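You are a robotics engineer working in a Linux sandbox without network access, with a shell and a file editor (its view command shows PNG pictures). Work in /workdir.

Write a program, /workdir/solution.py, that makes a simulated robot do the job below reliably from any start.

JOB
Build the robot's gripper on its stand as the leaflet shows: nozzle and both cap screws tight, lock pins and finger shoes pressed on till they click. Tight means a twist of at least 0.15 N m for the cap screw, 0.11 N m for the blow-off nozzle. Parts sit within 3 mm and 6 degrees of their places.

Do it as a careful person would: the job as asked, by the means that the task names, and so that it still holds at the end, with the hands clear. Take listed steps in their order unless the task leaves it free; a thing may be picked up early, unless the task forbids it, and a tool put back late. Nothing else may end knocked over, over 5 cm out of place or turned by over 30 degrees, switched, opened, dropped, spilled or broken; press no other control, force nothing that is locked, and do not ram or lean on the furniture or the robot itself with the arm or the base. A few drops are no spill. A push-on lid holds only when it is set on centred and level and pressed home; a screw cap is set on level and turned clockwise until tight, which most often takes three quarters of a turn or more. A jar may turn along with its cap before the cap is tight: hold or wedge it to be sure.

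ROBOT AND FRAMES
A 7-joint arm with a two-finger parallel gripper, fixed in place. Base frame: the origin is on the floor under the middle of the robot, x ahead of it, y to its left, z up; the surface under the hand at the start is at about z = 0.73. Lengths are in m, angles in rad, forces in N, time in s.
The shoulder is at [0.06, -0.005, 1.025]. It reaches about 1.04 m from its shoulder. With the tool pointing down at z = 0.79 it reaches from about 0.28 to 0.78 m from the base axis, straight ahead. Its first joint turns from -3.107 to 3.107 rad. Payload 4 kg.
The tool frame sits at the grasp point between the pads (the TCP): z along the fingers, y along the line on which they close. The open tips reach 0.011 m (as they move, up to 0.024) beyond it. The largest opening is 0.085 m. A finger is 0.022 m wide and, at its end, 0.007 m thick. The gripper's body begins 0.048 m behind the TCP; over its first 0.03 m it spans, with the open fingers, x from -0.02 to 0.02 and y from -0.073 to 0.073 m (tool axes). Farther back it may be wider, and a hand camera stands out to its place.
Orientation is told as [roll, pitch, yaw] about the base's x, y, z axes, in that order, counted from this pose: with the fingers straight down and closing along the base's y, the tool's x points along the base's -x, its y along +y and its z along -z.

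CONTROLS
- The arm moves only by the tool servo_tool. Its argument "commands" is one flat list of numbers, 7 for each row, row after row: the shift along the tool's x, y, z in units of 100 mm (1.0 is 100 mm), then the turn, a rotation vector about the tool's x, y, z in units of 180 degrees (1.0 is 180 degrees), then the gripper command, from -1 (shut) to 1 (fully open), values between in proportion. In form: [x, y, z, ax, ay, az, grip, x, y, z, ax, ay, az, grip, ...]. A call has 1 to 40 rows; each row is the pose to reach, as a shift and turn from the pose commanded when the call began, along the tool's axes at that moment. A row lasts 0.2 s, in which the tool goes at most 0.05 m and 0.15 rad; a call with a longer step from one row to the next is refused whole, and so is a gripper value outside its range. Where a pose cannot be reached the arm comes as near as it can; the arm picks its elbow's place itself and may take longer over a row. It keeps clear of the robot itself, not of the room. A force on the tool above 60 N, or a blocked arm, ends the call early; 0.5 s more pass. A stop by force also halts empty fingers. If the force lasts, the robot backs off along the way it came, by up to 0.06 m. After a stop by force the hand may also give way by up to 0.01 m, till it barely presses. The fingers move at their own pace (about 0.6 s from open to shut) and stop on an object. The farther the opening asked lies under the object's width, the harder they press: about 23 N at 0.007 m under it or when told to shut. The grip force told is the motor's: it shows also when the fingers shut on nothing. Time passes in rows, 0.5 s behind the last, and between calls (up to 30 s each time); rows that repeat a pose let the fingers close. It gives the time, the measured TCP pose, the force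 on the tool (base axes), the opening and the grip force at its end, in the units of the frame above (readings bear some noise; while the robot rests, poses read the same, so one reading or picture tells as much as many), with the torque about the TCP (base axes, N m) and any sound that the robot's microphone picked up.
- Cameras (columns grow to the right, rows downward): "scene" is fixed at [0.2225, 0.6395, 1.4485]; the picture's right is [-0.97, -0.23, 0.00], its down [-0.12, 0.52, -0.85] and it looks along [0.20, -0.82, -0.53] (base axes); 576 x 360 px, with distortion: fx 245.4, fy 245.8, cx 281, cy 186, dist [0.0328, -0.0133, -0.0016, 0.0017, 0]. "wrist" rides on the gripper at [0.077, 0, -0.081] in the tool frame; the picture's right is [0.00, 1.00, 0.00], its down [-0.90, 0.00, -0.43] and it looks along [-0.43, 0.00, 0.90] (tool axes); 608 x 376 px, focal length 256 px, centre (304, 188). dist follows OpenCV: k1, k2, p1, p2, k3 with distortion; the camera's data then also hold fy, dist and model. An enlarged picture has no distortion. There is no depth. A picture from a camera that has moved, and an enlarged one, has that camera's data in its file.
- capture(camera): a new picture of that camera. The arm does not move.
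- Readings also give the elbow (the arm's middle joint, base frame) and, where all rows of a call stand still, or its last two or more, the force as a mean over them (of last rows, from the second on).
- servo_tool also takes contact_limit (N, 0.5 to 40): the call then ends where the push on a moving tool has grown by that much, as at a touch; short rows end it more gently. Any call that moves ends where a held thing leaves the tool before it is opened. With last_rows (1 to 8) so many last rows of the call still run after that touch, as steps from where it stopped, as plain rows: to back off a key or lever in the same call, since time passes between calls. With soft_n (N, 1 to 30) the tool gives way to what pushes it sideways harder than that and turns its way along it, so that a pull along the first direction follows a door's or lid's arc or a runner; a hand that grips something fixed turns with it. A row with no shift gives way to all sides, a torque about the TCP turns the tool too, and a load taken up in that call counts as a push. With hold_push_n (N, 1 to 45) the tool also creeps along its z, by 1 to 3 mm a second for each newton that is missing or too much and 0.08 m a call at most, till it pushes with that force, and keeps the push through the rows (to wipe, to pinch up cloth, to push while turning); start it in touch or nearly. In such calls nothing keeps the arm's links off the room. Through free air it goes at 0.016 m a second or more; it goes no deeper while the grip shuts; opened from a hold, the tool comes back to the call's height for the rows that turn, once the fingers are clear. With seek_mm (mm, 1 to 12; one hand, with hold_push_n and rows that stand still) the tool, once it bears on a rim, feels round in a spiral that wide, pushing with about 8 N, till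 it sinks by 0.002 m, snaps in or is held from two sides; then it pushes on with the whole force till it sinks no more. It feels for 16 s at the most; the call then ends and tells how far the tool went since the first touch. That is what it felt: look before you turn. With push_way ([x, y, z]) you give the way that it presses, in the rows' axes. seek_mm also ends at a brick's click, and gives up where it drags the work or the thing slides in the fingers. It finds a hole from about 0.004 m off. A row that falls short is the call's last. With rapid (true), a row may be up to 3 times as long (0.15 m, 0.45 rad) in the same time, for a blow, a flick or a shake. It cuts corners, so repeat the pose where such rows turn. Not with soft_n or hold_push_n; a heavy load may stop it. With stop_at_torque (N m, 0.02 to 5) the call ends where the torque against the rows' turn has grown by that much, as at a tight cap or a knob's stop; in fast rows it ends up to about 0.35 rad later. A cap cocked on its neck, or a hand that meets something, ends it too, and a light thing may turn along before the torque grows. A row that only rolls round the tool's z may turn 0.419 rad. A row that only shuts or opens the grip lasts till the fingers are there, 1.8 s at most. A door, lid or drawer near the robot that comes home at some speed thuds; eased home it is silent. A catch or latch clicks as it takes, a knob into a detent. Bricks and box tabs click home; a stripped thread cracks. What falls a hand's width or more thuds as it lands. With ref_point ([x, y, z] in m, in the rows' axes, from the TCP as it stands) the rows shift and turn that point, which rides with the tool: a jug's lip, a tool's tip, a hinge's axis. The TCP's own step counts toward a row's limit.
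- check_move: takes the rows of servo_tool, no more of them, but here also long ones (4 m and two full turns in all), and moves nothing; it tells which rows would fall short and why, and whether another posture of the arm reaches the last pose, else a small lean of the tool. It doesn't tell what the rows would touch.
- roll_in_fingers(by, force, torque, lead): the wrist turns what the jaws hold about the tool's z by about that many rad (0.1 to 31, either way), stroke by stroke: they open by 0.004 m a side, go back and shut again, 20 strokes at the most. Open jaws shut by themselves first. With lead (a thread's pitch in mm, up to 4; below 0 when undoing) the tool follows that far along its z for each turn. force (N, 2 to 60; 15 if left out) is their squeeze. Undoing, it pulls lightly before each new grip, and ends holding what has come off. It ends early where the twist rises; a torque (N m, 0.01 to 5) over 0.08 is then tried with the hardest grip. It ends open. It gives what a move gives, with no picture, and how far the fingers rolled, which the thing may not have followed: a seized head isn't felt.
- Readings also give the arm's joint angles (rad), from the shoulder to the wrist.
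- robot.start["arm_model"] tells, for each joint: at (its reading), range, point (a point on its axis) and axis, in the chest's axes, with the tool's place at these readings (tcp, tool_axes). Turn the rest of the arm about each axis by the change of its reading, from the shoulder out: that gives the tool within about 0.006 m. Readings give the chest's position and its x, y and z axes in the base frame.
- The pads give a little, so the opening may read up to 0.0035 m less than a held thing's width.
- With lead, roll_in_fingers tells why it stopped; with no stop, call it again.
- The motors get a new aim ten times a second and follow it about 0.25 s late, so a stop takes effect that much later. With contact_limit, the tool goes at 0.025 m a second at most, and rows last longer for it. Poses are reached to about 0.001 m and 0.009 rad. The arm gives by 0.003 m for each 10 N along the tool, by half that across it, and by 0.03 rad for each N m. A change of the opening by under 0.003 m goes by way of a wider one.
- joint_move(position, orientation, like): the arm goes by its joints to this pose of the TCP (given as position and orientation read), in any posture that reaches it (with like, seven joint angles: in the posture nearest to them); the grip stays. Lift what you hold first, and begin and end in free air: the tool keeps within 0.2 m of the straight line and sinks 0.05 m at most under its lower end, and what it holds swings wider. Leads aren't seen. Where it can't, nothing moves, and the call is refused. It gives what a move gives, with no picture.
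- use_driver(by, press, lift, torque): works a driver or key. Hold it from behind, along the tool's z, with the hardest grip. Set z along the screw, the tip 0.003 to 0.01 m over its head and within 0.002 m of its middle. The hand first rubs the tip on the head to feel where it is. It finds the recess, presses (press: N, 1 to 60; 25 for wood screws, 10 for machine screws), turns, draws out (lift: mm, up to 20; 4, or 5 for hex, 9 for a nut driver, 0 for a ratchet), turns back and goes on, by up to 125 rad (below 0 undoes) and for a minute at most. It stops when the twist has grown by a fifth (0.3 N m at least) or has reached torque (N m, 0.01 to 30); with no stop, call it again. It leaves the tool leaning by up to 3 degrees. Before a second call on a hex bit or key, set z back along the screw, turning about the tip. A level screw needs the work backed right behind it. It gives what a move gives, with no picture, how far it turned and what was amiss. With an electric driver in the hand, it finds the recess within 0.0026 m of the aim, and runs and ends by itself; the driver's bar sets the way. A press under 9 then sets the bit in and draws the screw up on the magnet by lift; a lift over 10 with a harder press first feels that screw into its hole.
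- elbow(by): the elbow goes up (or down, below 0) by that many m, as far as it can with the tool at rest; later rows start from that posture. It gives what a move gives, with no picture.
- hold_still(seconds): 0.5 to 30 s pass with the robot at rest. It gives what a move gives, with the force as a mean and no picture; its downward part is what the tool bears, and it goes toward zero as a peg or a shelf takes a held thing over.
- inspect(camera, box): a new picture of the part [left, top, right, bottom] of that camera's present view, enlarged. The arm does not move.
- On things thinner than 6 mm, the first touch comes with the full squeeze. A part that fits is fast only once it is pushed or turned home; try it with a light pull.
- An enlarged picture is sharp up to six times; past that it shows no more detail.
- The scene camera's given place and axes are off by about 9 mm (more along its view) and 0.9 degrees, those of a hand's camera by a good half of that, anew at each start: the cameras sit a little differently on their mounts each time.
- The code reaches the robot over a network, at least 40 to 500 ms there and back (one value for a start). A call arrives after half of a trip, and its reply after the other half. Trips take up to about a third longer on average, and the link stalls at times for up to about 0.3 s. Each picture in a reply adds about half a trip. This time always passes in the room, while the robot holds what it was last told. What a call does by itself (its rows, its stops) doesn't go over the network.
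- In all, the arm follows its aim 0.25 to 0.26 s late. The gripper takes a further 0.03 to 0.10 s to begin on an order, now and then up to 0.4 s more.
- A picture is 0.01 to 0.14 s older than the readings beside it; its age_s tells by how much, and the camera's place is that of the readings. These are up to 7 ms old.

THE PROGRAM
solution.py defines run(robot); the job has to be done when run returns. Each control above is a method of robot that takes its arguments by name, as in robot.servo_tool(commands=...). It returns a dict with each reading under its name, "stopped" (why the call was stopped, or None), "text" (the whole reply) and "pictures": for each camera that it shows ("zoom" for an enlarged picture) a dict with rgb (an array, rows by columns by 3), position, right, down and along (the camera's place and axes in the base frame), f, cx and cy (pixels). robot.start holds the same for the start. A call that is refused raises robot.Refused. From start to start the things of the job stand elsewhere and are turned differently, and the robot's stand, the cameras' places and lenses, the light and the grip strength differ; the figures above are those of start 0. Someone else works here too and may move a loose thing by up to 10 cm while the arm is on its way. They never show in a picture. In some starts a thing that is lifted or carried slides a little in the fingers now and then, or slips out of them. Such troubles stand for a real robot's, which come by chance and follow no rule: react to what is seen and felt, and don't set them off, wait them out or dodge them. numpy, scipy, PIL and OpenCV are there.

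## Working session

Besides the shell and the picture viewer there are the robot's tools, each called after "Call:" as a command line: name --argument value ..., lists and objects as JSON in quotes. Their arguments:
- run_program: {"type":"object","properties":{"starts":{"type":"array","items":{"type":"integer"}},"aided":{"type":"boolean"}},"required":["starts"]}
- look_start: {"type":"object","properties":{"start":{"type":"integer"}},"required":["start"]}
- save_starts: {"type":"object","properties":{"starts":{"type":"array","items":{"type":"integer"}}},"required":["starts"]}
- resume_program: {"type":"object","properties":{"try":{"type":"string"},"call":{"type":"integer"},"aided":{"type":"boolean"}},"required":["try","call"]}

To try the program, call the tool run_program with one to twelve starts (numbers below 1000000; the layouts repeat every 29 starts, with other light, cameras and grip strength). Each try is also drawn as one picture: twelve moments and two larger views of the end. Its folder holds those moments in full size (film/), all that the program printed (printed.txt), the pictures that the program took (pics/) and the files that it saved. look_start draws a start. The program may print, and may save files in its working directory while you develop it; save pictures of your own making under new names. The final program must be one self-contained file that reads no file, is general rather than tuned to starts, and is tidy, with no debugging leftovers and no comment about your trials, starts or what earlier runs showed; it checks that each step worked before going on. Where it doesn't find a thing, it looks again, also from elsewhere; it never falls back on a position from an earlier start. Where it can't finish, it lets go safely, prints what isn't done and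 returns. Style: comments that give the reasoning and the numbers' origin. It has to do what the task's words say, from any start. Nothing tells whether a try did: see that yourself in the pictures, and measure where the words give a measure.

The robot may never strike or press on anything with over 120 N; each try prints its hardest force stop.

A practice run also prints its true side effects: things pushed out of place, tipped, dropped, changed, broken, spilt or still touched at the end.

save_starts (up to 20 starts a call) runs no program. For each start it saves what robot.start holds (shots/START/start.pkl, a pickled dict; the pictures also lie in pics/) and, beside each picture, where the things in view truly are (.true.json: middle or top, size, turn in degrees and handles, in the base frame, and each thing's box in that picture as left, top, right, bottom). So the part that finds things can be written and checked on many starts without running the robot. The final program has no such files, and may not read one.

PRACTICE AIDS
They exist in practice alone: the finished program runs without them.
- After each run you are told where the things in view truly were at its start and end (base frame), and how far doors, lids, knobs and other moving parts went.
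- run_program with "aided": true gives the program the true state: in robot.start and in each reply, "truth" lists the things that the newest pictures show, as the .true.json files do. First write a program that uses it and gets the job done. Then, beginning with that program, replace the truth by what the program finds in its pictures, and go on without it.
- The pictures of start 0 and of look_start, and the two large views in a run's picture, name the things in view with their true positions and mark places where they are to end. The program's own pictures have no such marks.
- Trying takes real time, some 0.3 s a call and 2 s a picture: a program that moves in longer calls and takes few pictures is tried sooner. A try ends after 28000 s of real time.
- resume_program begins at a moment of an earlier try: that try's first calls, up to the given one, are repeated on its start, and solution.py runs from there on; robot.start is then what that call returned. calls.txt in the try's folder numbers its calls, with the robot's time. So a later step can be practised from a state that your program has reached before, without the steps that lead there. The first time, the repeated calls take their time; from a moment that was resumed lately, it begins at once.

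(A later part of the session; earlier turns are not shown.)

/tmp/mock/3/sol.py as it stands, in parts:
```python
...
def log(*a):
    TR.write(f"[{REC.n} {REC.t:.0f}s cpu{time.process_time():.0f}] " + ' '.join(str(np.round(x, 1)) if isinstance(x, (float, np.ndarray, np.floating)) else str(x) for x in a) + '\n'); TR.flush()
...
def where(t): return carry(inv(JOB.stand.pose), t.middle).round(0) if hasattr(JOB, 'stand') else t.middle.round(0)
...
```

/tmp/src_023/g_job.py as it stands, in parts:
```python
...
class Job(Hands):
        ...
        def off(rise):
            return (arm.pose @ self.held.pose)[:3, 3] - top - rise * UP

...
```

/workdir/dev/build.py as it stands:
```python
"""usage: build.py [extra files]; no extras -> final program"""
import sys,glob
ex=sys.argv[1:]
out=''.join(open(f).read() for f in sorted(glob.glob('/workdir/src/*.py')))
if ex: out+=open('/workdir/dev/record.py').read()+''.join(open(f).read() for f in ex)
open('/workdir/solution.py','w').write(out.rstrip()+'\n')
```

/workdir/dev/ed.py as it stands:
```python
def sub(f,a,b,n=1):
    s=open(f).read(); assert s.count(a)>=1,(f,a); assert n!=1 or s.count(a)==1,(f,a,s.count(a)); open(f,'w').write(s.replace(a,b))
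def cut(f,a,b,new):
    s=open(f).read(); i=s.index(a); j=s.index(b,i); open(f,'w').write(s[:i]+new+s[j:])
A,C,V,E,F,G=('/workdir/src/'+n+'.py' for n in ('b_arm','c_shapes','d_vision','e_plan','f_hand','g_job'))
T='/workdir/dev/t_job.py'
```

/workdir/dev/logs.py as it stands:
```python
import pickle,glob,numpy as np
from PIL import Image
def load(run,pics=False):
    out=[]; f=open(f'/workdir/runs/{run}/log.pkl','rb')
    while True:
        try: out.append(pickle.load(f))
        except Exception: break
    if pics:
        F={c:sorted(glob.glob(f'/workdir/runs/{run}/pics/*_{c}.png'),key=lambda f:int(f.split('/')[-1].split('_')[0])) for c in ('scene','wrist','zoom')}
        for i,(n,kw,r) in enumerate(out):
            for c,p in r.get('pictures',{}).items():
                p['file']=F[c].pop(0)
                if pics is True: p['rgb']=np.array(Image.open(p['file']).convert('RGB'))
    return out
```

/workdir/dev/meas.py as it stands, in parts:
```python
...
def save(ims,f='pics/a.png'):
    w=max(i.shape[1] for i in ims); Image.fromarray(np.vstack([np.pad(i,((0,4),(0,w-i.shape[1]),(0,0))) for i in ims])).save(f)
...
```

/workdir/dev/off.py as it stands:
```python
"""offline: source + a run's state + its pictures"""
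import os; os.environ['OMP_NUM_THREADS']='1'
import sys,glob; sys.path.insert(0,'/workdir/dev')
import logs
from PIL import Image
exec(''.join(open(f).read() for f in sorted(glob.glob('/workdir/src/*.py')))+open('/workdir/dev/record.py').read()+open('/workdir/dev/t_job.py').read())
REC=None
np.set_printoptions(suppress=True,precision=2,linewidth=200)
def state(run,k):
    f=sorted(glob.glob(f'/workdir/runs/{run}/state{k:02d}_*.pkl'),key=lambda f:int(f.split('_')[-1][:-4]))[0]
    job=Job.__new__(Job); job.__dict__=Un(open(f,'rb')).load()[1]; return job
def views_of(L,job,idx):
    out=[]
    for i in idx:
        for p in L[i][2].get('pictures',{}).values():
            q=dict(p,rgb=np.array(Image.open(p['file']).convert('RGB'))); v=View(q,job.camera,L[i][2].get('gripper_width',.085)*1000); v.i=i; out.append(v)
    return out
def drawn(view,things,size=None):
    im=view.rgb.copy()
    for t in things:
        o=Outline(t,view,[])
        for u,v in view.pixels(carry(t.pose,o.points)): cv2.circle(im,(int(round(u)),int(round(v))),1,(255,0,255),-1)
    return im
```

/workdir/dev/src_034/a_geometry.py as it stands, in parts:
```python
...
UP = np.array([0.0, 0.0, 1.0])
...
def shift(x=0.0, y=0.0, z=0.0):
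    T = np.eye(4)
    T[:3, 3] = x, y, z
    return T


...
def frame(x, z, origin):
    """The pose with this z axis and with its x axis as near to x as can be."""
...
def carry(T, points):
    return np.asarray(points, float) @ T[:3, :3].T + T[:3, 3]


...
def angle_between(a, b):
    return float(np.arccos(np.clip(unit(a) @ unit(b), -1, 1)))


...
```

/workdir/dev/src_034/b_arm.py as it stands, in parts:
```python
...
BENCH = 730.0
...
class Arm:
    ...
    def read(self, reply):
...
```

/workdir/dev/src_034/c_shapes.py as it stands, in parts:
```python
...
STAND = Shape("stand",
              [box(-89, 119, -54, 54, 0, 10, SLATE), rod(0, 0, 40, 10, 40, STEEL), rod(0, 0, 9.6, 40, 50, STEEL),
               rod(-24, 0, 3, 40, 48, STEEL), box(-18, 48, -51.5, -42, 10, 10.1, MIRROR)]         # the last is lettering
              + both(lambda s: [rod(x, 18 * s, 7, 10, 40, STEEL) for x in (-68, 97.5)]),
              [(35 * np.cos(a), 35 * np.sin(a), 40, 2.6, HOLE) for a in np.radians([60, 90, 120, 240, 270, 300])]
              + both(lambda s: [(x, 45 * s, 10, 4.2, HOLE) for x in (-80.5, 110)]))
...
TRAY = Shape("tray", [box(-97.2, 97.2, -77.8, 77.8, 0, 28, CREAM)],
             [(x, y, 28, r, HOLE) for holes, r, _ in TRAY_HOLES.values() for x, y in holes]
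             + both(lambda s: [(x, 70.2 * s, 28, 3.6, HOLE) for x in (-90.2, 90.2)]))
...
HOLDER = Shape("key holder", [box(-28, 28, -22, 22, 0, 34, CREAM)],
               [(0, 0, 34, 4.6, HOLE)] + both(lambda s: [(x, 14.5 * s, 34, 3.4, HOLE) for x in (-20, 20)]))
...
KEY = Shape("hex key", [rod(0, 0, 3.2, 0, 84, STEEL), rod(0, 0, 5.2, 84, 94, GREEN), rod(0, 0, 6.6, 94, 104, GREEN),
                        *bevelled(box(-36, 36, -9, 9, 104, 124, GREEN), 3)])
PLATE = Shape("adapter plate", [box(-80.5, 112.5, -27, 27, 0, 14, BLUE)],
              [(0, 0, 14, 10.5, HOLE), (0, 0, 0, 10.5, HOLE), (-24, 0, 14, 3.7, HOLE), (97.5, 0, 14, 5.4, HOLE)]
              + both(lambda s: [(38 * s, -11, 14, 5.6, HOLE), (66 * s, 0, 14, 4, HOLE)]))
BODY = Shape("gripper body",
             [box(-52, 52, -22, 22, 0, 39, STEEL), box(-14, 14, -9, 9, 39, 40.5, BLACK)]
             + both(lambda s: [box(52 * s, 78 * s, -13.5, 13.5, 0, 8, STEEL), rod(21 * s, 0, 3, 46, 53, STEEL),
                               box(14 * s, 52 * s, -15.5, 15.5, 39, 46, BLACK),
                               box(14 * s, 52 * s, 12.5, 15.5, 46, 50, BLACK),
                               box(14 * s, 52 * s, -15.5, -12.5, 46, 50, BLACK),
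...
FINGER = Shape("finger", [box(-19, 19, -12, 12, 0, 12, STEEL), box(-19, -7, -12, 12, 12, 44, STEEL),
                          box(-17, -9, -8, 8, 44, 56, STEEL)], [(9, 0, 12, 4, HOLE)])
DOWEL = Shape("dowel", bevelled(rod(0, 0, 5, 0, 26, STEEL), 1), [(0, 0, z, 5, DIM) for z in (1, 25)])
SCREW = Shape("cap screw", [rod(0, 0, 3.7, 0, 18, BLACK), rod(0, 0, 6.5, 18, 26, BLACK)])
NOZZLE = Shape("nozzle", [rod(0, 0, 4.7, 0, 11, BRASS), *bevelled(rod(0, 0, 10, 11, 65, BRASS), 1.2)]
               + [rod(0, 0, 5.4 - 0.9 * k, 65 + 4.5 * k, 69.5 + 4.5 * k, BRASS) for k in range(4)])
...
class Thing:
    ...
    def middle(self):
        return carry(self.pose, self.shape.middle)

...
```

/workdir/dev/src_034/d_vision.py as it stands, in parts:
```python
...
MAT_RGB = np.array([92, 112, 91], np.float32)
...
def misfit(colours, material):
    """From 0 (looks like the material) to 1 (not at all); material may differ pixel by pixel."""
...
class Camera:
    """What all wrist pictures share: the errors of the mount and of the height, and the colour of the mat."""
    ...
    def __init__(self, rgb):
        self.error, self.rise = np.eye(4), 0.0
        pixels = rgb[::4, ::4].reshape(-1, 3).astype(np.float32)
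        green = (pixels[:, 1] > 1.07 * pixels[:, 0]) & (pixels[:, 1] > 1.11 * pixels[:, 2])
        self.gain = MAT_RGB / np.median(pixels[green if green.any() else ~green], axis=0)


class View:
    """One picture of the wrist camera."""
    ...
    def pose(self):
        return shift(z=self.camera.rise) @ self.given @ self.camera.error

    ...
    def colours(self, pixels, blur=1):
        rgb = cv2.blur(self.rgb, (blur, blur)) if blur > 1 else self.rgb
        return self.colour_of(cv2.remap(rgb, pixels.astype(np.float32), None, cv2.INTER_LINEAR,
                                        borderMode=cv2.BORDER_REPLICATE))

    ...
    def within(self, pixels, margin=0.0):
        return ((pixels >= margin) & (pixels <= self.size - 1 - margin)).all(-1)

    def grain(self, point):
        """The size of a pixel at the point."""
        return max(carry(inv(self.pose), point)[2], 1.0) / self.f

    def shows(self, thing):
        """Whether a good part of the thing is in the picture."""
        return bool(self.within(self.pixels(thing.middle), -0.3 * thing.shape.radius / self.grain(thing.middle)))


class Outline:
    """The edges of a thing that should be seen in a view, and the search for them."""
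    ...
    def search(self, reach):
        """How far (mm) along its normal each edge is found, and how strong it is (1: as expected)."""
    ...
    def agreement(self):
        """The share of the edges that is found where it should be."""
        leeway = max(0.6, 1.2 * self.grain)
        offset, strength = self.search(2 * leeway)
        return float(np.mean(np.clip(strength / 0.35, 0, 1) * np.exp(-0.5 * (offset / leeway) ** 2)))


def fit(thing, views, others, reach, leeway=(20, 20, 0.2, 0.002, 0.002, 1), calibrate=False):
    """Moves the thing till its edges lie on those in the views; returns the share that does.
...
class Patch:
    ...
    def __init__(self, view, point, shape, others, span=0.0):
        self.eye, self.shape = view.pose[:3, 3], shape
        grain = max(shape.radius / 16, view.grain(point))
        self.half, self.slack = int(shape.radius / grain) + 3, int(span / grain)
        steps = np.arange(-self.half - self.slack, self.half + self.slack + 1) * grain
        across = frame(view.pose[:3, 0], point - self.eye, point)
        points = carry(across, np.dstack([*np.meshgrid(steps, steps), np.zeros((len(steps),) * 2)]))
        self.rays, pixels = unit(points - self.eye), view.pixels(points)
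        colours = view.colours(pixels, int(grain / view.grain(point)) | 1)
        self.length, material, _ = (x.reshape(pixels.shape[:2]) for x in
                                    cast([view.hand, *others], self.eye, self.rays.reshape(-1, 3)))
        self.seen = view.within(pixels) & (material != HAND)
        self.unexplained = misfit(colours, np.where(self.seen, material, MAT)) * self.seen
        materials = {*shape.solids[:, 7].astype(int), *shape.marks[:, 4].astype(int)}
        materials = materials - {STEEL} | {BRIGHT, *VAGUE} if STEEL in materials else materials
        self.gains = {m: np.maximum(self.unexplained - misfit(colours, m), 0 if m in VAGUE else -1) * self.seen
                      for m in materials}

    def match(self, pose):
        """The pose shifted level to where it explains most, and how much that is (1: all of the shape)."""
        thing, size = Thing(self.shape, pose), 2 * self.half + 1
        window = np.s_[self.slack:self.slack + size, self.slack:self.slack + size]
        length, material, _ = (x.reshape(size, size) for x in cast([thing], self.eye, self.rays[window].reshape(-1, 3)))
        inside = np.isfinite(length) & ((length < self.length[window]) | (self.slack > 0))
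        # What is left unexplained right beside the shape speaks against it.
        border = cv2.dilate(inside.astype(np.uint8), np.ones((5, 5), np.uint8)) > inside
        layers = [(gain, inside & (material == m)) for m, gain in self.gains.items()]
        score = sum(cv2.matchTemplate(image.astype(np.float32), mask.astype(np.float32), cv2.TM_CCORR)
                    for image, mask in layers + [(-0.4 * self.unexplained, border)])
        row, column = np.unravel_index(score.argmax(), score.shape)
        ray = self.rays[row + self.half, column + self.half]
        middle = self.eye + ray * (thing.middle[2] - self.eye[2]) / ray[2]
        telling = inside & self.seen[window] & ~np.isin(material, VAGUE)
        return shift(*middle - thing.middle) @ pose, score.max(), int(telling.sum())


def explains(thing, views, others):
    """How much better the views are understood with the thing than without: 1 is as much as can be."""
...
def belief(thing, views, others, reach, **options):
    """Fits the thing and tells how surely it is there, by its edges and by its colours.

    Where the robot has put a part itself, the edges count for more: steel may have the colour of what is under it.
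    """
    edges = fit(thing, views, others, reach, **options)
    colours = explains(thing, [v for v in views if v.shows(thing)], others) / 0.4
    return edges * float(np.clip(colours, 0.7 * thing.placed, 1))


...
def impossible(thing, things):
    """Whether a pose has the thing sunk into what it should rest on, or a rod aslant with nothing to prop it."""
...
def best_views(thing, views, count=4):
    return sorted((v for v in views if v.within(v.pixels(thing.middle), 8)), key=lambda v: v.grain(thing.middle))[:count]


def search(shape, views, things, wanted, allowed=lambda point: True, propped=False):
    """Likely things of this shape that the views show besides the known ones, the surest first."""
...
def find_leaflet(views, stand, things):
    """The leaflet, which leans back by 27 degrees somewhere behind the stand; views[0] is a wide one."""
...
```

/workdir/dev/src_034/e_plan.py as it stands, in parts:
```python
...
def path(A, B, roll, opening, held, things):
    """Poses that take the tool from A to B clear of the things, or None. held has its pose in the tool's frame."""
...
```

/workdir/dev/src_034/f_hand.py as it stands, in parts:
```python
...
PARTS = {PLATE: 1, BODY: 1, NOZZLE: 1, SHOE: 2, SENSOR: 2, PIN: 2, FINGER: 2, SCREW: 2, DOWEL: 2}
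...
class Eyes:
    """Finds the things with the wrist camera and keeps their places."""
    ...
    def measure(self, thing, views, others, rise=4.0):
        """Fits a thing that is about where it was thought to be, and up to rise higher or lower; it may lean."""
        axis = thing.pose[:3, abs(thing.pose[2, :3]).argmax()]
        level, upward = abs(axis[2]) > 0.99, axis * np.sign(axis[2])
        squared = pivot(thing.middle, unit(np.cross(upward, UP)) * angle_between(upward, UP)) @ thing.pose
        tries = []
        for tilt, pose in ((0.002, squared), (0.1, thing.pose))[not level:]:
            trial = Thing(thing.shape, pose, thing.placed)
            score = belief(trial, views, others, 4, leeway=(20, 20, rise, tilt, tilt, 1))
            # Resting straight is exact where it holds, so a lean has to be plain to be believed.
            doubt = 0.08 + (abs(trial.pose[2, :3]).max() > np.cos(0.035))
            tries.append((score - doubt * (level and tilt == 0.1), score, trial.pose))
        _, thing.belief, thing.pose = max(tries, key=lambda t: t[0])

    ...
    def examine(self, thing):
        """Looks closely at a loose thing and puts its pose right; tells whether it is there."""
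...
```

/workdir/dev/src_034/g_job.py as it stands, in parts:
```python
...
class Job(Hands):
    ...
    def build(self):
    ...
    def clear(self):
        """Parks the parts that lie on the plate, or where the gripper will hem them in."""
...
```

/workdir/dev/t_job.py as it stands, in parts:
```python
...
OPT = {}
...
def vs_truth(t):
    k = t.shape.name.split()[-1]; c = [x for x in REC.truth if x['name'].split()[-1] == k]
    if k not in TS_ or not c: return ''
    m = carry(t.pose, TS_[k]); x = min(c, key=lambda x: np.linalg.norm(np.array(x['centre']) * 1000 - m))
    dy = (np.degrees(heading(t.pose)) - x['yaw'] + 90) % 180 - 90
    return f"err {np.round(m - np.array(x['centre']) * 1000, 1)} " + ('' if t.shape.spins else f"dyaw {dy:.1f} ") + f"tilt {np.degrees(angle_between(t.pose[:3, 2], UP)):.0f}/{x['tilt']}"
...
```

View /workdir/pics/r2.png

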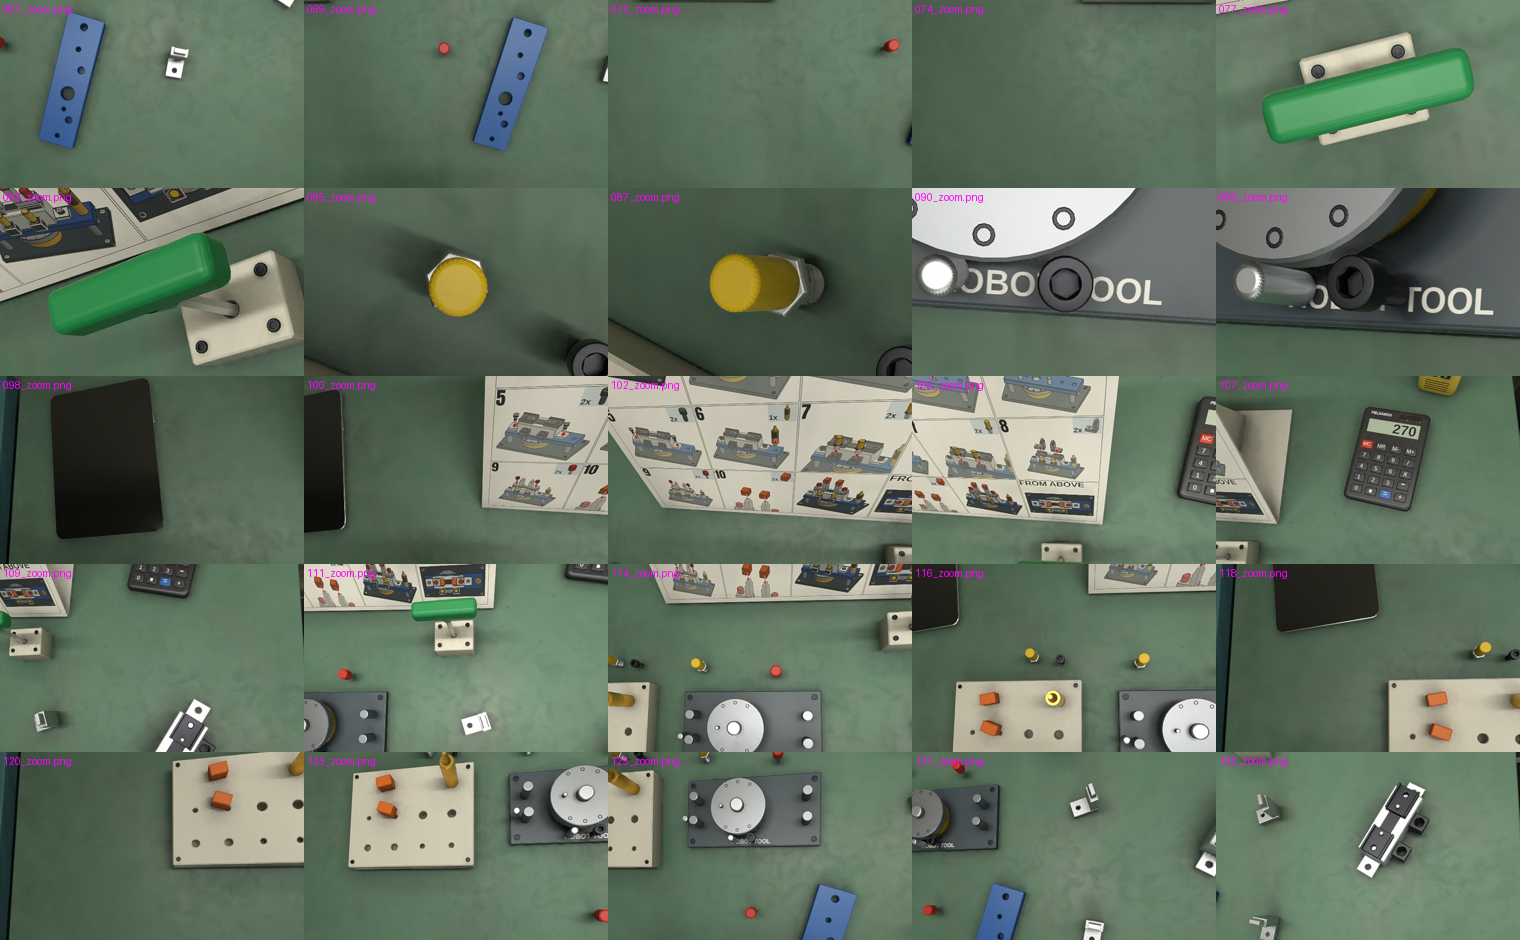

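```bash
cd /workdir && python3 - <<'E'
exec(open('/workdir/dev/ed.py').read())
sub(V,"""        pixels = rgb[::4, ::4].reshape(-1, 3).astype(np.float32)
        green = (pixels[:, 1] > 1.07 * pixels[:, 0]) & (pixels[:, 1] > 1.11 * pixels[:, 2])
        self.gain = MAT_RGB / np.median(pixels[green if green.any() else ~green], axis=0)
""","""        # The mat fills much of a view of the bench. A warm or cold cast trades red for blue, so under
        # any cast the mat is what has the most green against the two together.
        pixels = cv2.blur(rgb, (4, 4))[::4, ::4].reshape(-1, 3).astype(np.float32)
        green = np.log(pixels + 8) @ (-0.5, 1, -0.5)
        self.gain = MAT_RGB / np.median(pixels[abs(green - np.percentile(green, 80)) < 0.06], axis=0)
""")
E
cat > dev/r4.py <<'E'
exec(open('/workdir/dev/off.py').read())
for d in sorted(glob.glob('/workdir/runs/03[24]_*')):
    f=[f for f in sorted(glob.glob(d+'/pics/0??_wrist.png')) if '/000_' not in f][0]; rgb=np.array(Image.open(f).convert('RGB'))
    p=rgb[::4,::4].reshape(-1,3).astype(np.float32); g=(p[:,1]>1.07*p[:,0])&(p[:,1]>1.11*p[:,2])
    print(d[-3:],'old',MAT_RGB/np.median(p[g],axis=0),round(g.mean(),2),'new',Camera(rgb).gain)
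E
python3 dev/r4.py; python3 dev/r1.py 034_start237 -55 | grep "gain\|found\|belief"
cat > dev/rcal.py <<'E'
exec(open('/workdir/dev/off.py').read())
import json
def pic(f):
    d=json.load(open(f[:-4]+'.json')); d['rgb']=np.array(Image.open(f).convert('RGB')); return d
def calib(run):
    fs=sorted([f for f in glob.glob(f'/workdir/runs/{run}/pics/*.png') if '/000_' not in f],key=lambda f:int(os.path.basename(f).split('_')[0]))
    cam=Camera(pic(fs[0])['rgb'])
    k=next(i for i,f in enumerate(fs) if 'zoom' in f)
    v0=View(pic(fs[k-1]),cam,85); st=search(STAND,[v0],[],1)[0]
    close=[View(pic(f),cam,85) for f in fs[k:k+6]]; views=[View(pic(f),cam,85) for f in fs[k+6:k+27]]
    lee=(20,20,5,.002,.002,1)
    fit(st,close,[],14,lee,calibrate=True)
    [fit(st,close+views,[],r,lee,calibrate=True) for r in (5,2)]
    rise=BENCH-st.pose[2,3]; cam.rise+=rise; st.pose=frame(st.pose[:3,0],UP,st.pose[:3,3]+rise*UP)
    return fs[k+27:],cam,st,views+close
E
cat > dev/r5.py <<'E'
exec(open('/workdir/dev/rcal.py').read())
fs,cam,st,views=calib('034_start251')
dow=Thing(DOWEL,shift(570,56,740)); n=0; ims=[]
close=[]
for f in fs:
    d=json.load(open(f[:-4]+'.json'))
    if d['f']<700: continue
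    v=View(pic(f),cam,85); s=Thing(SCREW,shift(570,26,740))
    if v.grain(s.middle)<0.25 and np.linalg.norm(v.pixels(s.middle)-v.size/2)<70: close.append((f,v))
for (f,v),(g,w) in list(zip(close[::2],close[1::2]))[:5]:
  for oth in ([st],[st,dow]):
    s=Thing(SCREW,shift(570,26,740)); e=fit(s,[v,w],oth,4,leeway=(20,20,.05,.002,.002,1))
    print(os.path.basename(f),len(oth),s.pose[:3,3],'edges',round(e,2),[round(Outline(s,x,oth).agreement(),2) for x in (v,w)],'expl',round(explains(s,[v,w],oth),2),[round(float(explains(s,[x],oth)),2) for x in (v,w)],'exp',round(v.exposure,2),round(w.exposure,2))
  for x in (v,w):
    print('   head',x.colours(x.pixels(carry(s.pose,[(5,0,26),(-5,0,26),(0,5,26)]))[None])[0].mean(0),'slate',x.colours(x.pixels(carry(s.pose,[(6,-14,0),(7,-25,0),(-6,-20,0)]))[None])[0].mean(0))
E
python3 dev/r5.py
```

```text
203 old [1.07 1.17 1.3 ] 0.49 new [1.07 1.17 1.3 ]
205 old [1.08 1.04 1.05] 0.53 new [1.07 1.04 1.03]
207 old [1.01 0.99 1.03] 0.5 new [1.01 0.99 1.03]
209 old [0.93 0.93 0.97] 0.53 new [0.93 0.93 0.97]
211 old [0.9  0.93 1.02] 0.51 new [0.9  0.93 1.02]
213 old [0.85 0.85 0.89] 0.6 new [0.85 0.85 0.89]
216 old [0.95 0.87 0.88] 0.55 new [0.94 0.86 0.88]
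218 old [0.73 0.74 0.79] 0.56 new [0.73 0.74 0.79]
220 old [0.75 0.71 0.72] 0.56 new [0.75 0.7  0.71]
223 old [0.78 0.76 0.78] 0.49 new [0.78 0.76 0.78]
227 old [0.77 0.75 0.74] 0.57 new [0.77 0.74 0.74]
231 old [0.75 0.71 0.71] 0.61 new [0.75 0.71 0.71]
233 old [0.97 0.91 0.91] 0.57 new [0.96 0.91 0.91]
235 old [0.69 0.73 0.83] 0.56 new [0.69 0.73 0.83]
236 old [0.71 0.7  0.73] 0.55 new [0.7  0.7  0.73]
237 old [1.23 0.84 1.47] 0.01 new [0.68 0.83 1.  ]
239 old [0.86 0.84 0.86] 0.55 new [0.86 0.84 0.86]
241 old [1.21 1.11 1.08] 0.71 new [1.21 1.11 1.08]
243 old [0.9  0.93 1.02] 0.5 new [0.9  0.93 1.02]
244 old [0.88 0.85 0.78] 0.32 new [0.87 0.84 0.76]
246 old [0.66 0.67 0.68] 0.6 new [0.66 0.67 0.68]
248 old [0.81 0.81 0.85] 0.64 new [0.81 0.8  0.85]
251 old [0.94 0.92 0.93] 0.58 new [0.94 0.92 0.92]
260 old [0.85 0.92 1.  ] 0.51 new [0.85 0.92 1.  ]
gain [0.68 0.83 1.  ]
  found [(array([620.48, -49.75, 730.34]), 0.8)]
  belief at truth 0.7950907653287329 [620.48 -49.75 730.37] 0.7953007209226478 0.86020654
  found [(array([616.01, -50.87, 729.14]), 0.79)]
  belief at truth 0.7878803374870841 [616.   -50.89 729.1 ] 0.7876999953252365 0.8877948
  found [(array([623.22, -53.45, 729.52]), 0.66)]
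  belief at truth 0.6619625233286359 [623.14 -53.53 729.65] 0.6611592347362011 0.7826203
  found []
  belief at truth 0.20943871090492733 [610.23 -56.87 729.73] 0.8708569103098771 0.08896472
090_zoom.png 1 [569.63  26.79 740.  ] edges 0.95 [0.99, 0.85] expl 0.1 [-0.02, 0.18] exp 0.0 0.0
090_zoom.png 2 [569.63  26.79 740.  ] edges 0.95 [0.99, 0.85] expl 0.1 [-0.02, 0.18] exp 0.0 0.0
   head [ 0.01  0.02 -0.16] slate [-0.03 -0.01  0.05]
   head [ 0.01  0.01 -0.7 ] slate [-0.04  0.   -0.14]
146_zoom.png 1 [570.73  27.93 740.  ] edges 0.54 [0.56, 0.59] expl 0.08 [-0.11, 0.22] exp 0.0 0.0
146_zoom.png 2 [570.73  27.93 740.  ] edges 0.54 [0.56, 0.59] expl 0.08 [-0.11, 0.22] exp 0.0 0.0
   head [ 0.01 -0.01 -0.77] slate [-0.   -0.02  0.24]
   head [-0.02  0.02 -1.09] slate [-0.04 -0.01 -0.18]
197_zoom.png 1 [569.7   26.75 740.01] edges 0.93 [0.98, 0.85] expl 0.13 [0.09, 0.16] exp 0.0 0.0
197_zoom.png 2 [569.7   26.75 740.01] edges 0.93 [0.98, 0.85] expl 0.13 [0.09, 0.16] exp 0.0 0.0
   head [ 0.01  0.02 -0.24] slate [-0.03 -0.02 -0.01]
   head [-0.    0.01 -0.62] slate [-0.04  0.   -0.08]
203_zoom.png 1 [570.24  27.98 740.  ] edges 0.61 [0.58, 0.74] expl 0.04 [-0.13, 0.17] exp 0.0 0.0
203_zoom.png 2 [570.23  27.95 740.  ] edges 0.63 [0.57, 0.74] expl 0.04 [-0.13, 0.17] exp 0.0 0.0
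   head [ 0.02  0.02 -0.6 ] slate [-0.02 -0.02  0.11]
   head [ 0.01  0.01 -0.91] slate [-0.04 -0.   -0.12]
259_zoom.png 1 [569.72  26.71 740.  ] edges 0.94 [0.99, 0.86] expl 0.12 [0.05, 0.18] exp 0.0 0.0
259_zoom.png 2 [569.72  26.71 740.  ] edges 0.94 [0.99, 0.86] expl 0.12 [0.05, 0.18] exp 0.0 0.0
   head [ 0.    0.03 -0.2 ] slate [-0.02 -0.01  0.01]
   head [ 0.01  0.02 -0.76] slate [-0.05 -0.01 -0.18]
```

```bash
cd /workdir && cat >> dev/r5.py <<'E'
print([os.path.basename(f)[:4] for f,v in close])
W=Image.new('RGB',(1520,564))
for k,(f,v) in enumerate(close[:15]):
    s=Thing(SCREW,shift(569.65,26.8,740))
    im=Image.fromarray(drawn(v,[s])); im.thumbnail((304,188))
    from PIL import ImageDraw
    ImageDraw.Draw(im).text((3,3),os.path.basename(f)+' %.2f'%Outline(s,v,[st]).agreement()+' age %.2f'%json.load(open(f[:-4]+'.json')).get('age_s',-1),fill=(255,255,0)); W.paste(im,(k%5*304,k//5*188))
W.save('/workdir/pics/r2.png')
E
python3 dev/r5.py | tail -1
```

```text
['090_', '095_', '146_', '150_', '197_', '201_', '203_', '205_', '259_', '264_', '317_', '321_', '374_', '378_', '381_', '383_', '433_', '437_', '489_', '494_', '548_', '552_', '615_', '617_', '674_', '678_', '744_', '748_']
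```

View /workdir/pics/r2.png

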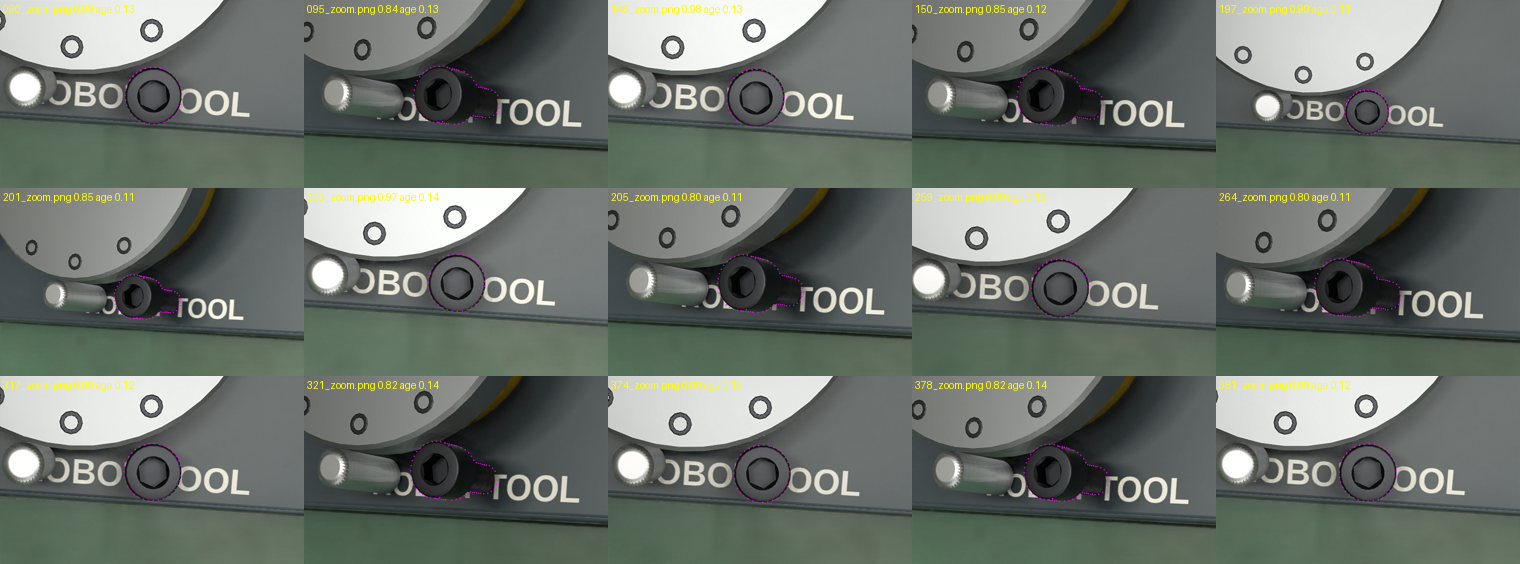

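```bash
cd /workdir && python3 - <<'E'
exec(open('/workdir/dev/ed.py').read())
sub(V,"""    Where the robot has put a part itself, the edges count for more: steel may have the colour of what is under it.
    \"\"\"
    edges = fit(thing, views, others, reach, **options)
    colours = explains(thing, [v for v in views if v.shows(thing)], others) / 0.4
    return edges * float(np.clip(colours, 0.7 * thing.placed, 1))
""","""    Steel, even black steel, may shine in the colour of what is under it. So the edges count for more where the
    robot has put the part itself, and where nearly all of them are found in two close views.
    \"\"\"
    edges = fit(thing, views, others, reach, **options)
    views = [v for v in views if v.shows(thing)]
    close = sum(v.grain(thing.middle) < 0.3 for v in views) > 1
    least = max(0.7 * thing.placed, close * (edges - 0.6) / 0.4)
    return edges * float(np.clip(explains(thing, views, others) / 0.4, least, 1))
""")
E
cat > dev/r6.py <<'E'
exec(open('/workdir/dev/rcal.py').read())
# every case in which the new floor decides
_b=belief; hits=[]
def belief(thing,views,others,reach,**o):
    b=_b(thing,views,others,reach,**o); vs=[v for v in views if v.shows(thing)]
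    if b>0.35 and sum(v.grain(thing.middle)<.3 for v in vs)>1:
        c=float(np.clip(explains(thing,vs,others)/.4,0,1))
        if c<0.4: hits.append((thing.shape.name,tuple((thing.middle/3).round()*3),round(thing.pose[2,2],1),round(b,2)))
    return b
for run in sys.argv[1:]:
    fs,cam,st,views=calib(run); things=[st]
    for sh in (TRAY,KEY,HOLDER,PLATE,BODY): things+=search(sh,views,things,1)[:1]
    cl=[f for f in fs[:120] if json.load(open(f[:-4]+'.json'))['f']>1100][:10]; hits.clear()
    for a,b in zip(cl[:-1],cl[1:]):
        vs=[View(pic(x),cam,85) for x in (a,b)]
        if angle_between(vs[0].pose[:3,2],vs[1].pose[:3,2])<.3: continue
        for sh in (SCREW,DOWEL): search(sh,vs,things,1)
    print(run,sorted({(h[0],tuple(map(int,h[1])),float(h[2])) for h in hits}),flush=True)
E
cat > dev/r7.py <<'E'
exec(open('/workdir/dev/rcal.py').read())
fs,cam,st,views=calib('034_start251')
by={os.path.basename(f)[:3]:f for f in fs}
ids=['090','095','146','150','197','201','203','205','259','264','317','321','374','378','381','383','433','437']
job=Job.__new__(Job); job.stand=st
for a,b in zip(ids[::2],ids[1::2]):
    vs=[View(pic(by[k]),cam,85) for k in (a,b)]; job.close_views=lambda t:vs; out=[]
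    for d in ((570,26,740),(569,27.5,740),(570.7,27.9,738)):
        s=Thing(SCREW,shift(*d)); job.things=[st,s]; r=job.examine(s); out.append(f'{r} {s.pose[:3,3]-(569.65,26.8,740)} b{s.belief:.2f}')
    print(a,*out)
E
(timeout 200 python3 dev/r6.py 034_start251 034_start233 034_start235 034_start236 034_start239 034_start241 034_start243 034_start244 034_start246 034_start248 034_start260 > /tmp/a.txt 2>&1 &) ; timeout 100 python3 dev/r7.py; timeout 150 python3 dev/r6.py 032_start203 032_start205 032_start209 032_start211 032_start213 032_start216 032_start218 032_start220 032_start223 032_start227 032_start231; cat /tmp/a.txt
```

```text
090 True [-0.03 -0.01 -0.01] b0.83 True [-0.03 -0.02 -0.03] b0.84 True [ 0.1  -0.48  0.5 ] b0.86
146 True [ 0.17 -0.15  0.89] b0.88 True [ 0.19 -0.13  1.  ] b0.89 True [ 0.17 -0.15  0.89] b0.88
197 True [ 0.06 -0.12  0.11] b0.77 True [ 0.06 -0.12  0.11] b0.76 True [ 0.06 -0.12  0.11] b0.77
203 False [1.99 3.88 0.13] b0.12 True [ 0.01 -0.26  0.21] b0.84 True [-0.06 -0.26  0.1 ] b0.84
259 True [ 0.14 -0.27  0.1 ] b0.82 True [ 0.06 -0.09  0.11] b0.78 True [ 0.06 -0.09  0.13] b0.79
317 False [1.09 3.8  0.11] b0.15 True [ 0.02 -0.14  0.35] b0.81 False [1.62 1.22 0.1 ] b0.15
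374 True [0.93 4.11 0.77] b0.47 True [0.1  0.   0.12] b0.83 False [2.57 5.88 0.1 ] b0.16
381 True [ 0.35 -0.51  0.61] b0.78 True [ 0.13 -0.29  0.13] b0.85 True [ 0.35 -0.51  0.61] b0.78
433 True [ 0.08 -0.18 -0.09] b0.79 True [ 0.02 -0.13  0.1 ] b0.79 True [ 0.05 -0.16 -0.13] b0.80
032_start203 []
032_start205 []
032_start209 []
032_start211 [('dowel', (654, 84, 744), 1.0)]
032_start213 []
032_start216 []
032_start218 []
032_start220 []
032_start223 []
032_start227 []
032_start231 []
034_start251 [('cap screw', (570, 27, 753), 1.0)]
034_start233 []
034_start235 []
034_start236 []
034_start239 []
034_start241 []
034_start243 []
034_start244 []
034_start246 []
034_start248 []
034_start260 []
```

```bash
cd /workdir && cat > dev/r8.py <<'E'
exec(open('/workdir/dev/rcal.py').read())
fs=[f for f in sorted(glob.glob('/workdir/runs/034_start237/pics/*_wrist.png')) if '/000_' not in f]
cam=Camera(pic(fs[0])['rgb']); vs=[View(pic(f),cam,85) for f in fs]
st=search(STAND,vs[:1],[],1)[0]
vs=[v for v in vs if v.within(v.pixels(st.middle),60)]
print(len(vs),[round(fit(st,vs,[],r,(20,20,5,.002,.002,1),calibrate=True),2) for r in (14,5,2)])
rise=BENCH-st.pose[2,3]; cam.rise+=rise; st.pose=frame(st.pose[:3,0],UP,st.pose[:3,3]+rise*UP)
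things=[st]; things.append(find_leaflet(vs,st,things))
for sh,n in {TRAY:1,KEY:1,HOLDER:1,**PARTS}.items():
    f=search(sh,vs,things,n,lambda p:np.linalg.norm((p-st.middle)[:2])<520); things+=f[:n]
    print(sh.name,[(t.middle.round().tolist(),round(t.belief,2)) for t in f[:n+1]])
E
timeout 200 python3 dev/r8.py
```

```text
25 [0.76, 0.76, 0.76]
tray [([605.0, 188.0, 745.0], 0.88)]
hex key [([751.0, -281.0, 797.0], 0.74)]
key holder [([751.0, -282.0, 748.0], 0.71)]
adapter plate [([423.0, -383.0, 740.0], 0.92)]
gripper body [([657.0, -282.0, 756.0], 0.72)]
nozzle []
finger shoe [([605.0, 218.0, 769.0], 0.85), ([652.0, 232.0, 769.0], 0.74)]
jaw sensor [([476.0, 146.0, 757.0], 0.68), ([556.0, 329.0, 765.0], 0.67)]
lock pin [([517.0, -46.0, 750.0], 0.79), ([520.0, 150.0, 750.0], 0.7)]
finger [([627.0, -446.0, 757.0], 0.89), ([487.0, -156.0, 758.0], 0.88)]
cap screw []
dowel []
```

```bash
cd /workdir && python3 - <<'E'
exec(open('/workdir/dev/ed.py').read())
sub(F,"""        for tilt, pose in ((0.002, squared), (0.1, thing.pose))[not level:]:
            trial = Thing(thing.shape, pose, thing.placed)
            score = belief(trial, views, others, 4, leeway=(20, 20, rise, tilt, tilt, 1))
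""","""        # A far reach may be led astray by shadows, a short one may not get to the edges.
        for tilt, pose, reach in [(0.002, squared, 4), (0.002, squared, 1.5)] * int(level) + [(0.1, thing.pose, 4)]:
            trial = Thing(thing.shape, pose, thing.placed)
            score = belief(trial, views, others, reach, leeway=(20, 20, rise, tilt, tilt, 1))
""")
sub(F,"""            tries.append((score - doubt * (level and tilt == 0.1), score, trial.pose))
""","""            tries.append((score - doubt * (level and tilt == 0.1) - 0.1 * (reach < 4), score, trial.pose))
""")
E
(sed 's/034_start237/032_start207/' dev/r8.py > dev/r9.py; timeout 200 python3 dev/r9.py | cut -c1-100 > /tmp/a.txt) & timeout 100 python3 dev/r7.py; wait; cat /tmp/a.txt
cat >> dev/r8.py <<'E'
n=Thing(NOZZLE,shift(655,121,746.5)); b=best_views(n,vs); print('nozzle',fit(n,b,things,4,(20,20,4,.002,.002,1)),explains(n,b,things),n.pose[:3,3],impossible(n,things))
for v in b[:3]: print(v.colours(v.pixels(carry(n.pose,[(0,0,40),(0,0,55),(0,0,70)]))[None])[0].round(2).tolist(), 'tray',v.colours(v.pixels(carry(things[2].pose,[(0,40,28)]))[None])[0])
E
python3 dev/r8.py | tail -4 | cut -c1-330
```

```text
090 True [-0.02 -0.03  0.1 ] b0.78 True [-0.02 -0.03  0.1 ] b0.79 True [-0.02 -0.02  0.1 ] b0.78
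146 True [ 0.14 -0.16  0.11] b0.84 True [ 0.14 -0.16  0.11] b0.84 True [ 0.14 -0.16  0.11] b0.84
197 True [ 0.06 -0.12  0.11] b0.77 True [ 0.06 -0.12  0.11] b0.76 True [ 0.06 -0.12  0.11] b0.77
203 True [-0.1  -0.18  0.1 ] b0.84 True [-0.09 -0.19  0.12] b0.81 True [-0.06 -0.26  0.1 ] b0.84
259 True [ 0.14 -0.27  0.1 ] b0.82 True [ 0.06 -0.09  0.11] b0.78 True [ 0.06 -0.09  0.13] b0.79
317 True [-0.   -0.12  0.11] b0.82 True [-0.   -0.11  0.11] b0.82 True [-0.   -0.11  0.11] b0.82
374 True [0.09 0.02 0.11] b0.81 True [0.1  0.   0.12] b0.83 True [0.1  0.01 0.11] b0.81
381 True [-0.05 -0.09  0.1 ] b0.78 True [ 0.13 -0.29  0.13] b0.85 True [-0.05 -0.09  0.1 ] b0.78
433 True [ 0.02 -0.13  0.11] b0.79 True [ 0.02 -0.13  0.1 ] b0.79 True [ 0.02 -0.13  0.1 ] b0.79
24 [0.77, 0.77, 0.77]
tray [([602.0, 335.0, 747.0], 0.89)]
hex key [([747.0, -133.0, 794.0], 0.77), ([818.0, -132.0, 755.0], 0.34)]
key holder [([747.0, -134.0, 748.0], 0.88)]
adapter plate [([350.0, -118.0, 740.0], 0.9)]
gripper body [([608.0, -130.0, 754.0], 0.93)]
nozzle [([650.0, 269.0, 802.0], 0.85)]
finger shoe [([629.0, 389.0, 772.0], 0.81), ([570.0, 325.0, 773.0], 0.72)]
jaw sensor [([733.0, 394.0, 751.0], 0.71), ([751.0, 163.0, 752.0], 0.65)]
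lock pin [([429.0, 356.0, 750.0], 0.78), ([425.0, 253.0, 751.0], 0.78), ([408.0, 254.0, 739.0], 0.4)
finger [([662.0, -279.0, 758.0], 0.89), ([524.0, -12.0, 756.0], 0.88)]
cap screw [([618.0, 13.0, 752.0], 0.45)]
dowel [([462.0, 343.0, 742.0], 0.92), ([477.0, 75.0, 742.0], 0.88)]
nozzle 0.5697408731963247 0.01141983 [653.37 125.19 744.67] False
[[0.14000000059604645, -0.36000001430511475, -0.019999999552965164], [0.15000000596046448, -0.36000001430511475, -0.019999999552965164], [0.15000000596046448, -0.36000001430511475, -0.019999999552965164]] tray [[0.   0.   0.55]]
[[0.23000000417232513, -1.8799999952316284, -0.800000011920929], [0.33000001311302185, -1.409999966621399, -0.6800000071525574], [-0.009999999776482582, -0.23999999463558197, 0.5]] tray [[ 0.   -0.06  0.56]]
[[0.3499999940395355, -1.5, -0.7900000214576721], [0.11999999731779099, -0.38999998569488525, 0.12999999523162842], [0.0, -0.029999999329447746, 0.5799999833106995]] tray [[ 0.   -0.05  0.58]]
```

```bash
cd /workdir && cp -r src /tmp/src_1725 && python3 - <<'E'
exec(open('/workdir/dev/ed.py').read())
sub(V,"""        materials = {*shape.solids[:, 7].astype(int), *shape.marks[:, 4].astype(int)}
""","""        # In strong light the tray burns out to white, which is no sign of some other thing.
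        self.stray = np.minimum(self.unexplained, np.where(material == CREAM, misfit(colours, BRIGHT), 1))
        materials = {*shape.solids[:, 7].astype(int), *shape.marks[:, 4].astype(int)}
""")
sub(V,"[(-0.4 * self.unexplained, border)]","[(-0.4 * self.stray, border)]")
E
cat >> dev/r8.py <<'E'
print([round(float(explains(n,[v],things)),2) for v in b])
for sh,p in ((DOWEL,(634,53,730)),(DOWEL,(463,-18,730)),(SCREW,(473,10,730)),(SCREW,(618,-141,740))):
    n=Thing(sh,shift(*p)); b=best_views(n,vs); print(sh.name,round(fit(n,b,things,4,(20,20,4,.002,.002,1)),2),explains(n,b,things))
n=Thing(NOZZLE,shift(655,121,746.5))
ims=[]
for t in (n,Thing(DOWEL,shift(463,-18,730))):
  row=[]
  for v in best_views(t,vs):
    u,w=v.pixels(t.middle).astype(int); row.append(np.array(Image.fromarray(v.rgb).crop((u-30,w-30,u+30,w+30)).resize((300,300),0)))
  ims.append(np.hstack(row))
Image.fromarray(np.vstack(ims)).save('/workdir/pics/r2.png')
E
python3 dev/r8.py | grep -v "^\[\[" | cut -c1-130
```

```text
25 [0.76, 0.76, 0.76]
tray [([605.0, 188.0, 745.0], 0.88)]
hex key [([751.0, -281.0, 797.0], 0.74)]
key holder [([751.0, -282.0, 748.0], 0.71)]
adapter plate [([423.0, -383.0, 740.0], 0.92)]
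gripper body [([657.0, -282.0, 756.0], 0.72)]
nozzle []
finger shoe [([605.0, 218.0, 769.0], 0.85), ([652.0, 232.0, 769.0], 0.74)]
jaw sensor [([476.0, 146.0, 757.0], 0.68), ([556.0, 329.0, 765.0], 0.67), ([654.0, 119.0, 777.0], 0.2)]
lock pin [([517.0, -46.0, 750.0], 0.79), ([520.0, 150.0, 750.0], 0.71)]
finger [([627.0, -446.0, 757.0], 0.89), ([487.0, -156.0, 758.0], 0.88)]
cap screw []
dowel [([740.0, -271.0, 766.0], 0.27)]
nozzle 0.5697408731963247 0.033435225 [653.37 125.19 744.67] False
[-0.32, 0.33, 0.04, -0.07]
dowel 0.89 0.51158017
dowel 0.94 0.5827637
cap screw 0.82 -0.1508399
cap screw 0.74 -0.037957583
```

View /workdir/pics/r2.png

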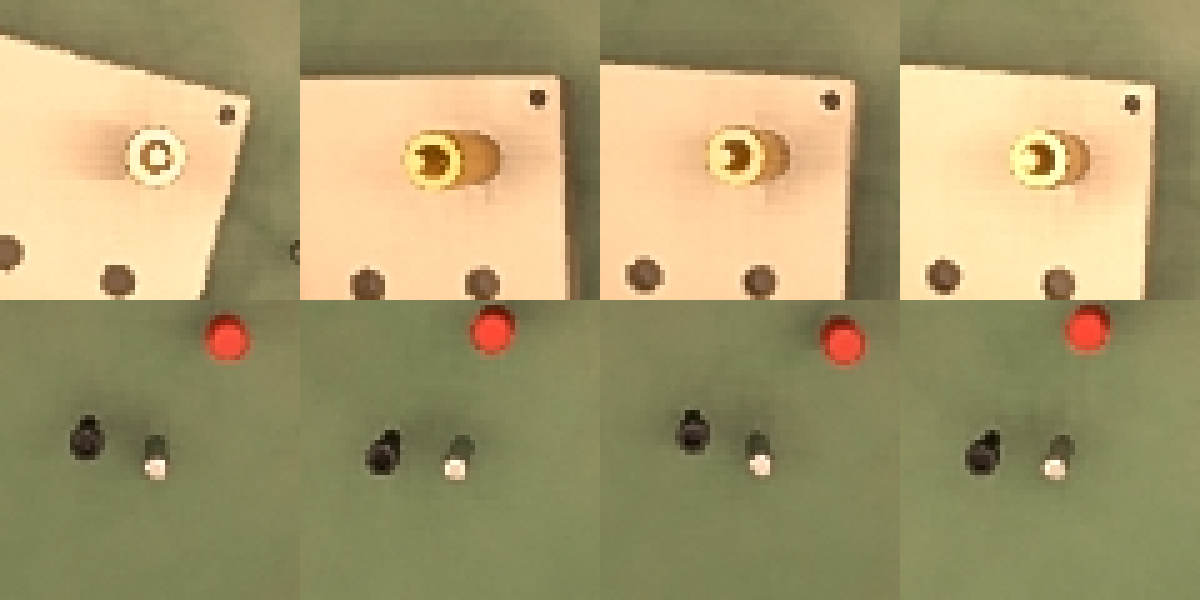

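```bash
cd /workdir && cat > dev/o2.py <<'E'
_run, _explore = run, Eyes.explore
def _look_at_all(s):
    _explore(s)
    print('found', len(s.loose), 'of 15 by', round(REC.t), 's; missing', [sh.name for sh, n in PARTS.items() if sum(t.shape is sh for t in s.loose) < n])
    for t in [t for t in s.loose if t.shape in (NOZZLE, SCREW, DOWEL, FINGER, BODY)]:
        if not s.examine(t) or t.belief < 0.5: print('weak', t.shape.name, where(t), round(t.belief, 2), vs_truth(t))
def run(robot):
    if 'truth' not in robot.start: return Job(robot).build()
    OPT.update(cap=330, troubles=2, last=0); Eyes.explore = _look_at_all
    _run(robot)
E
python3 dev/build.py dev/t_job.py dev/o2.py; python3 -c "import solution"
```

```text
(no output)
```

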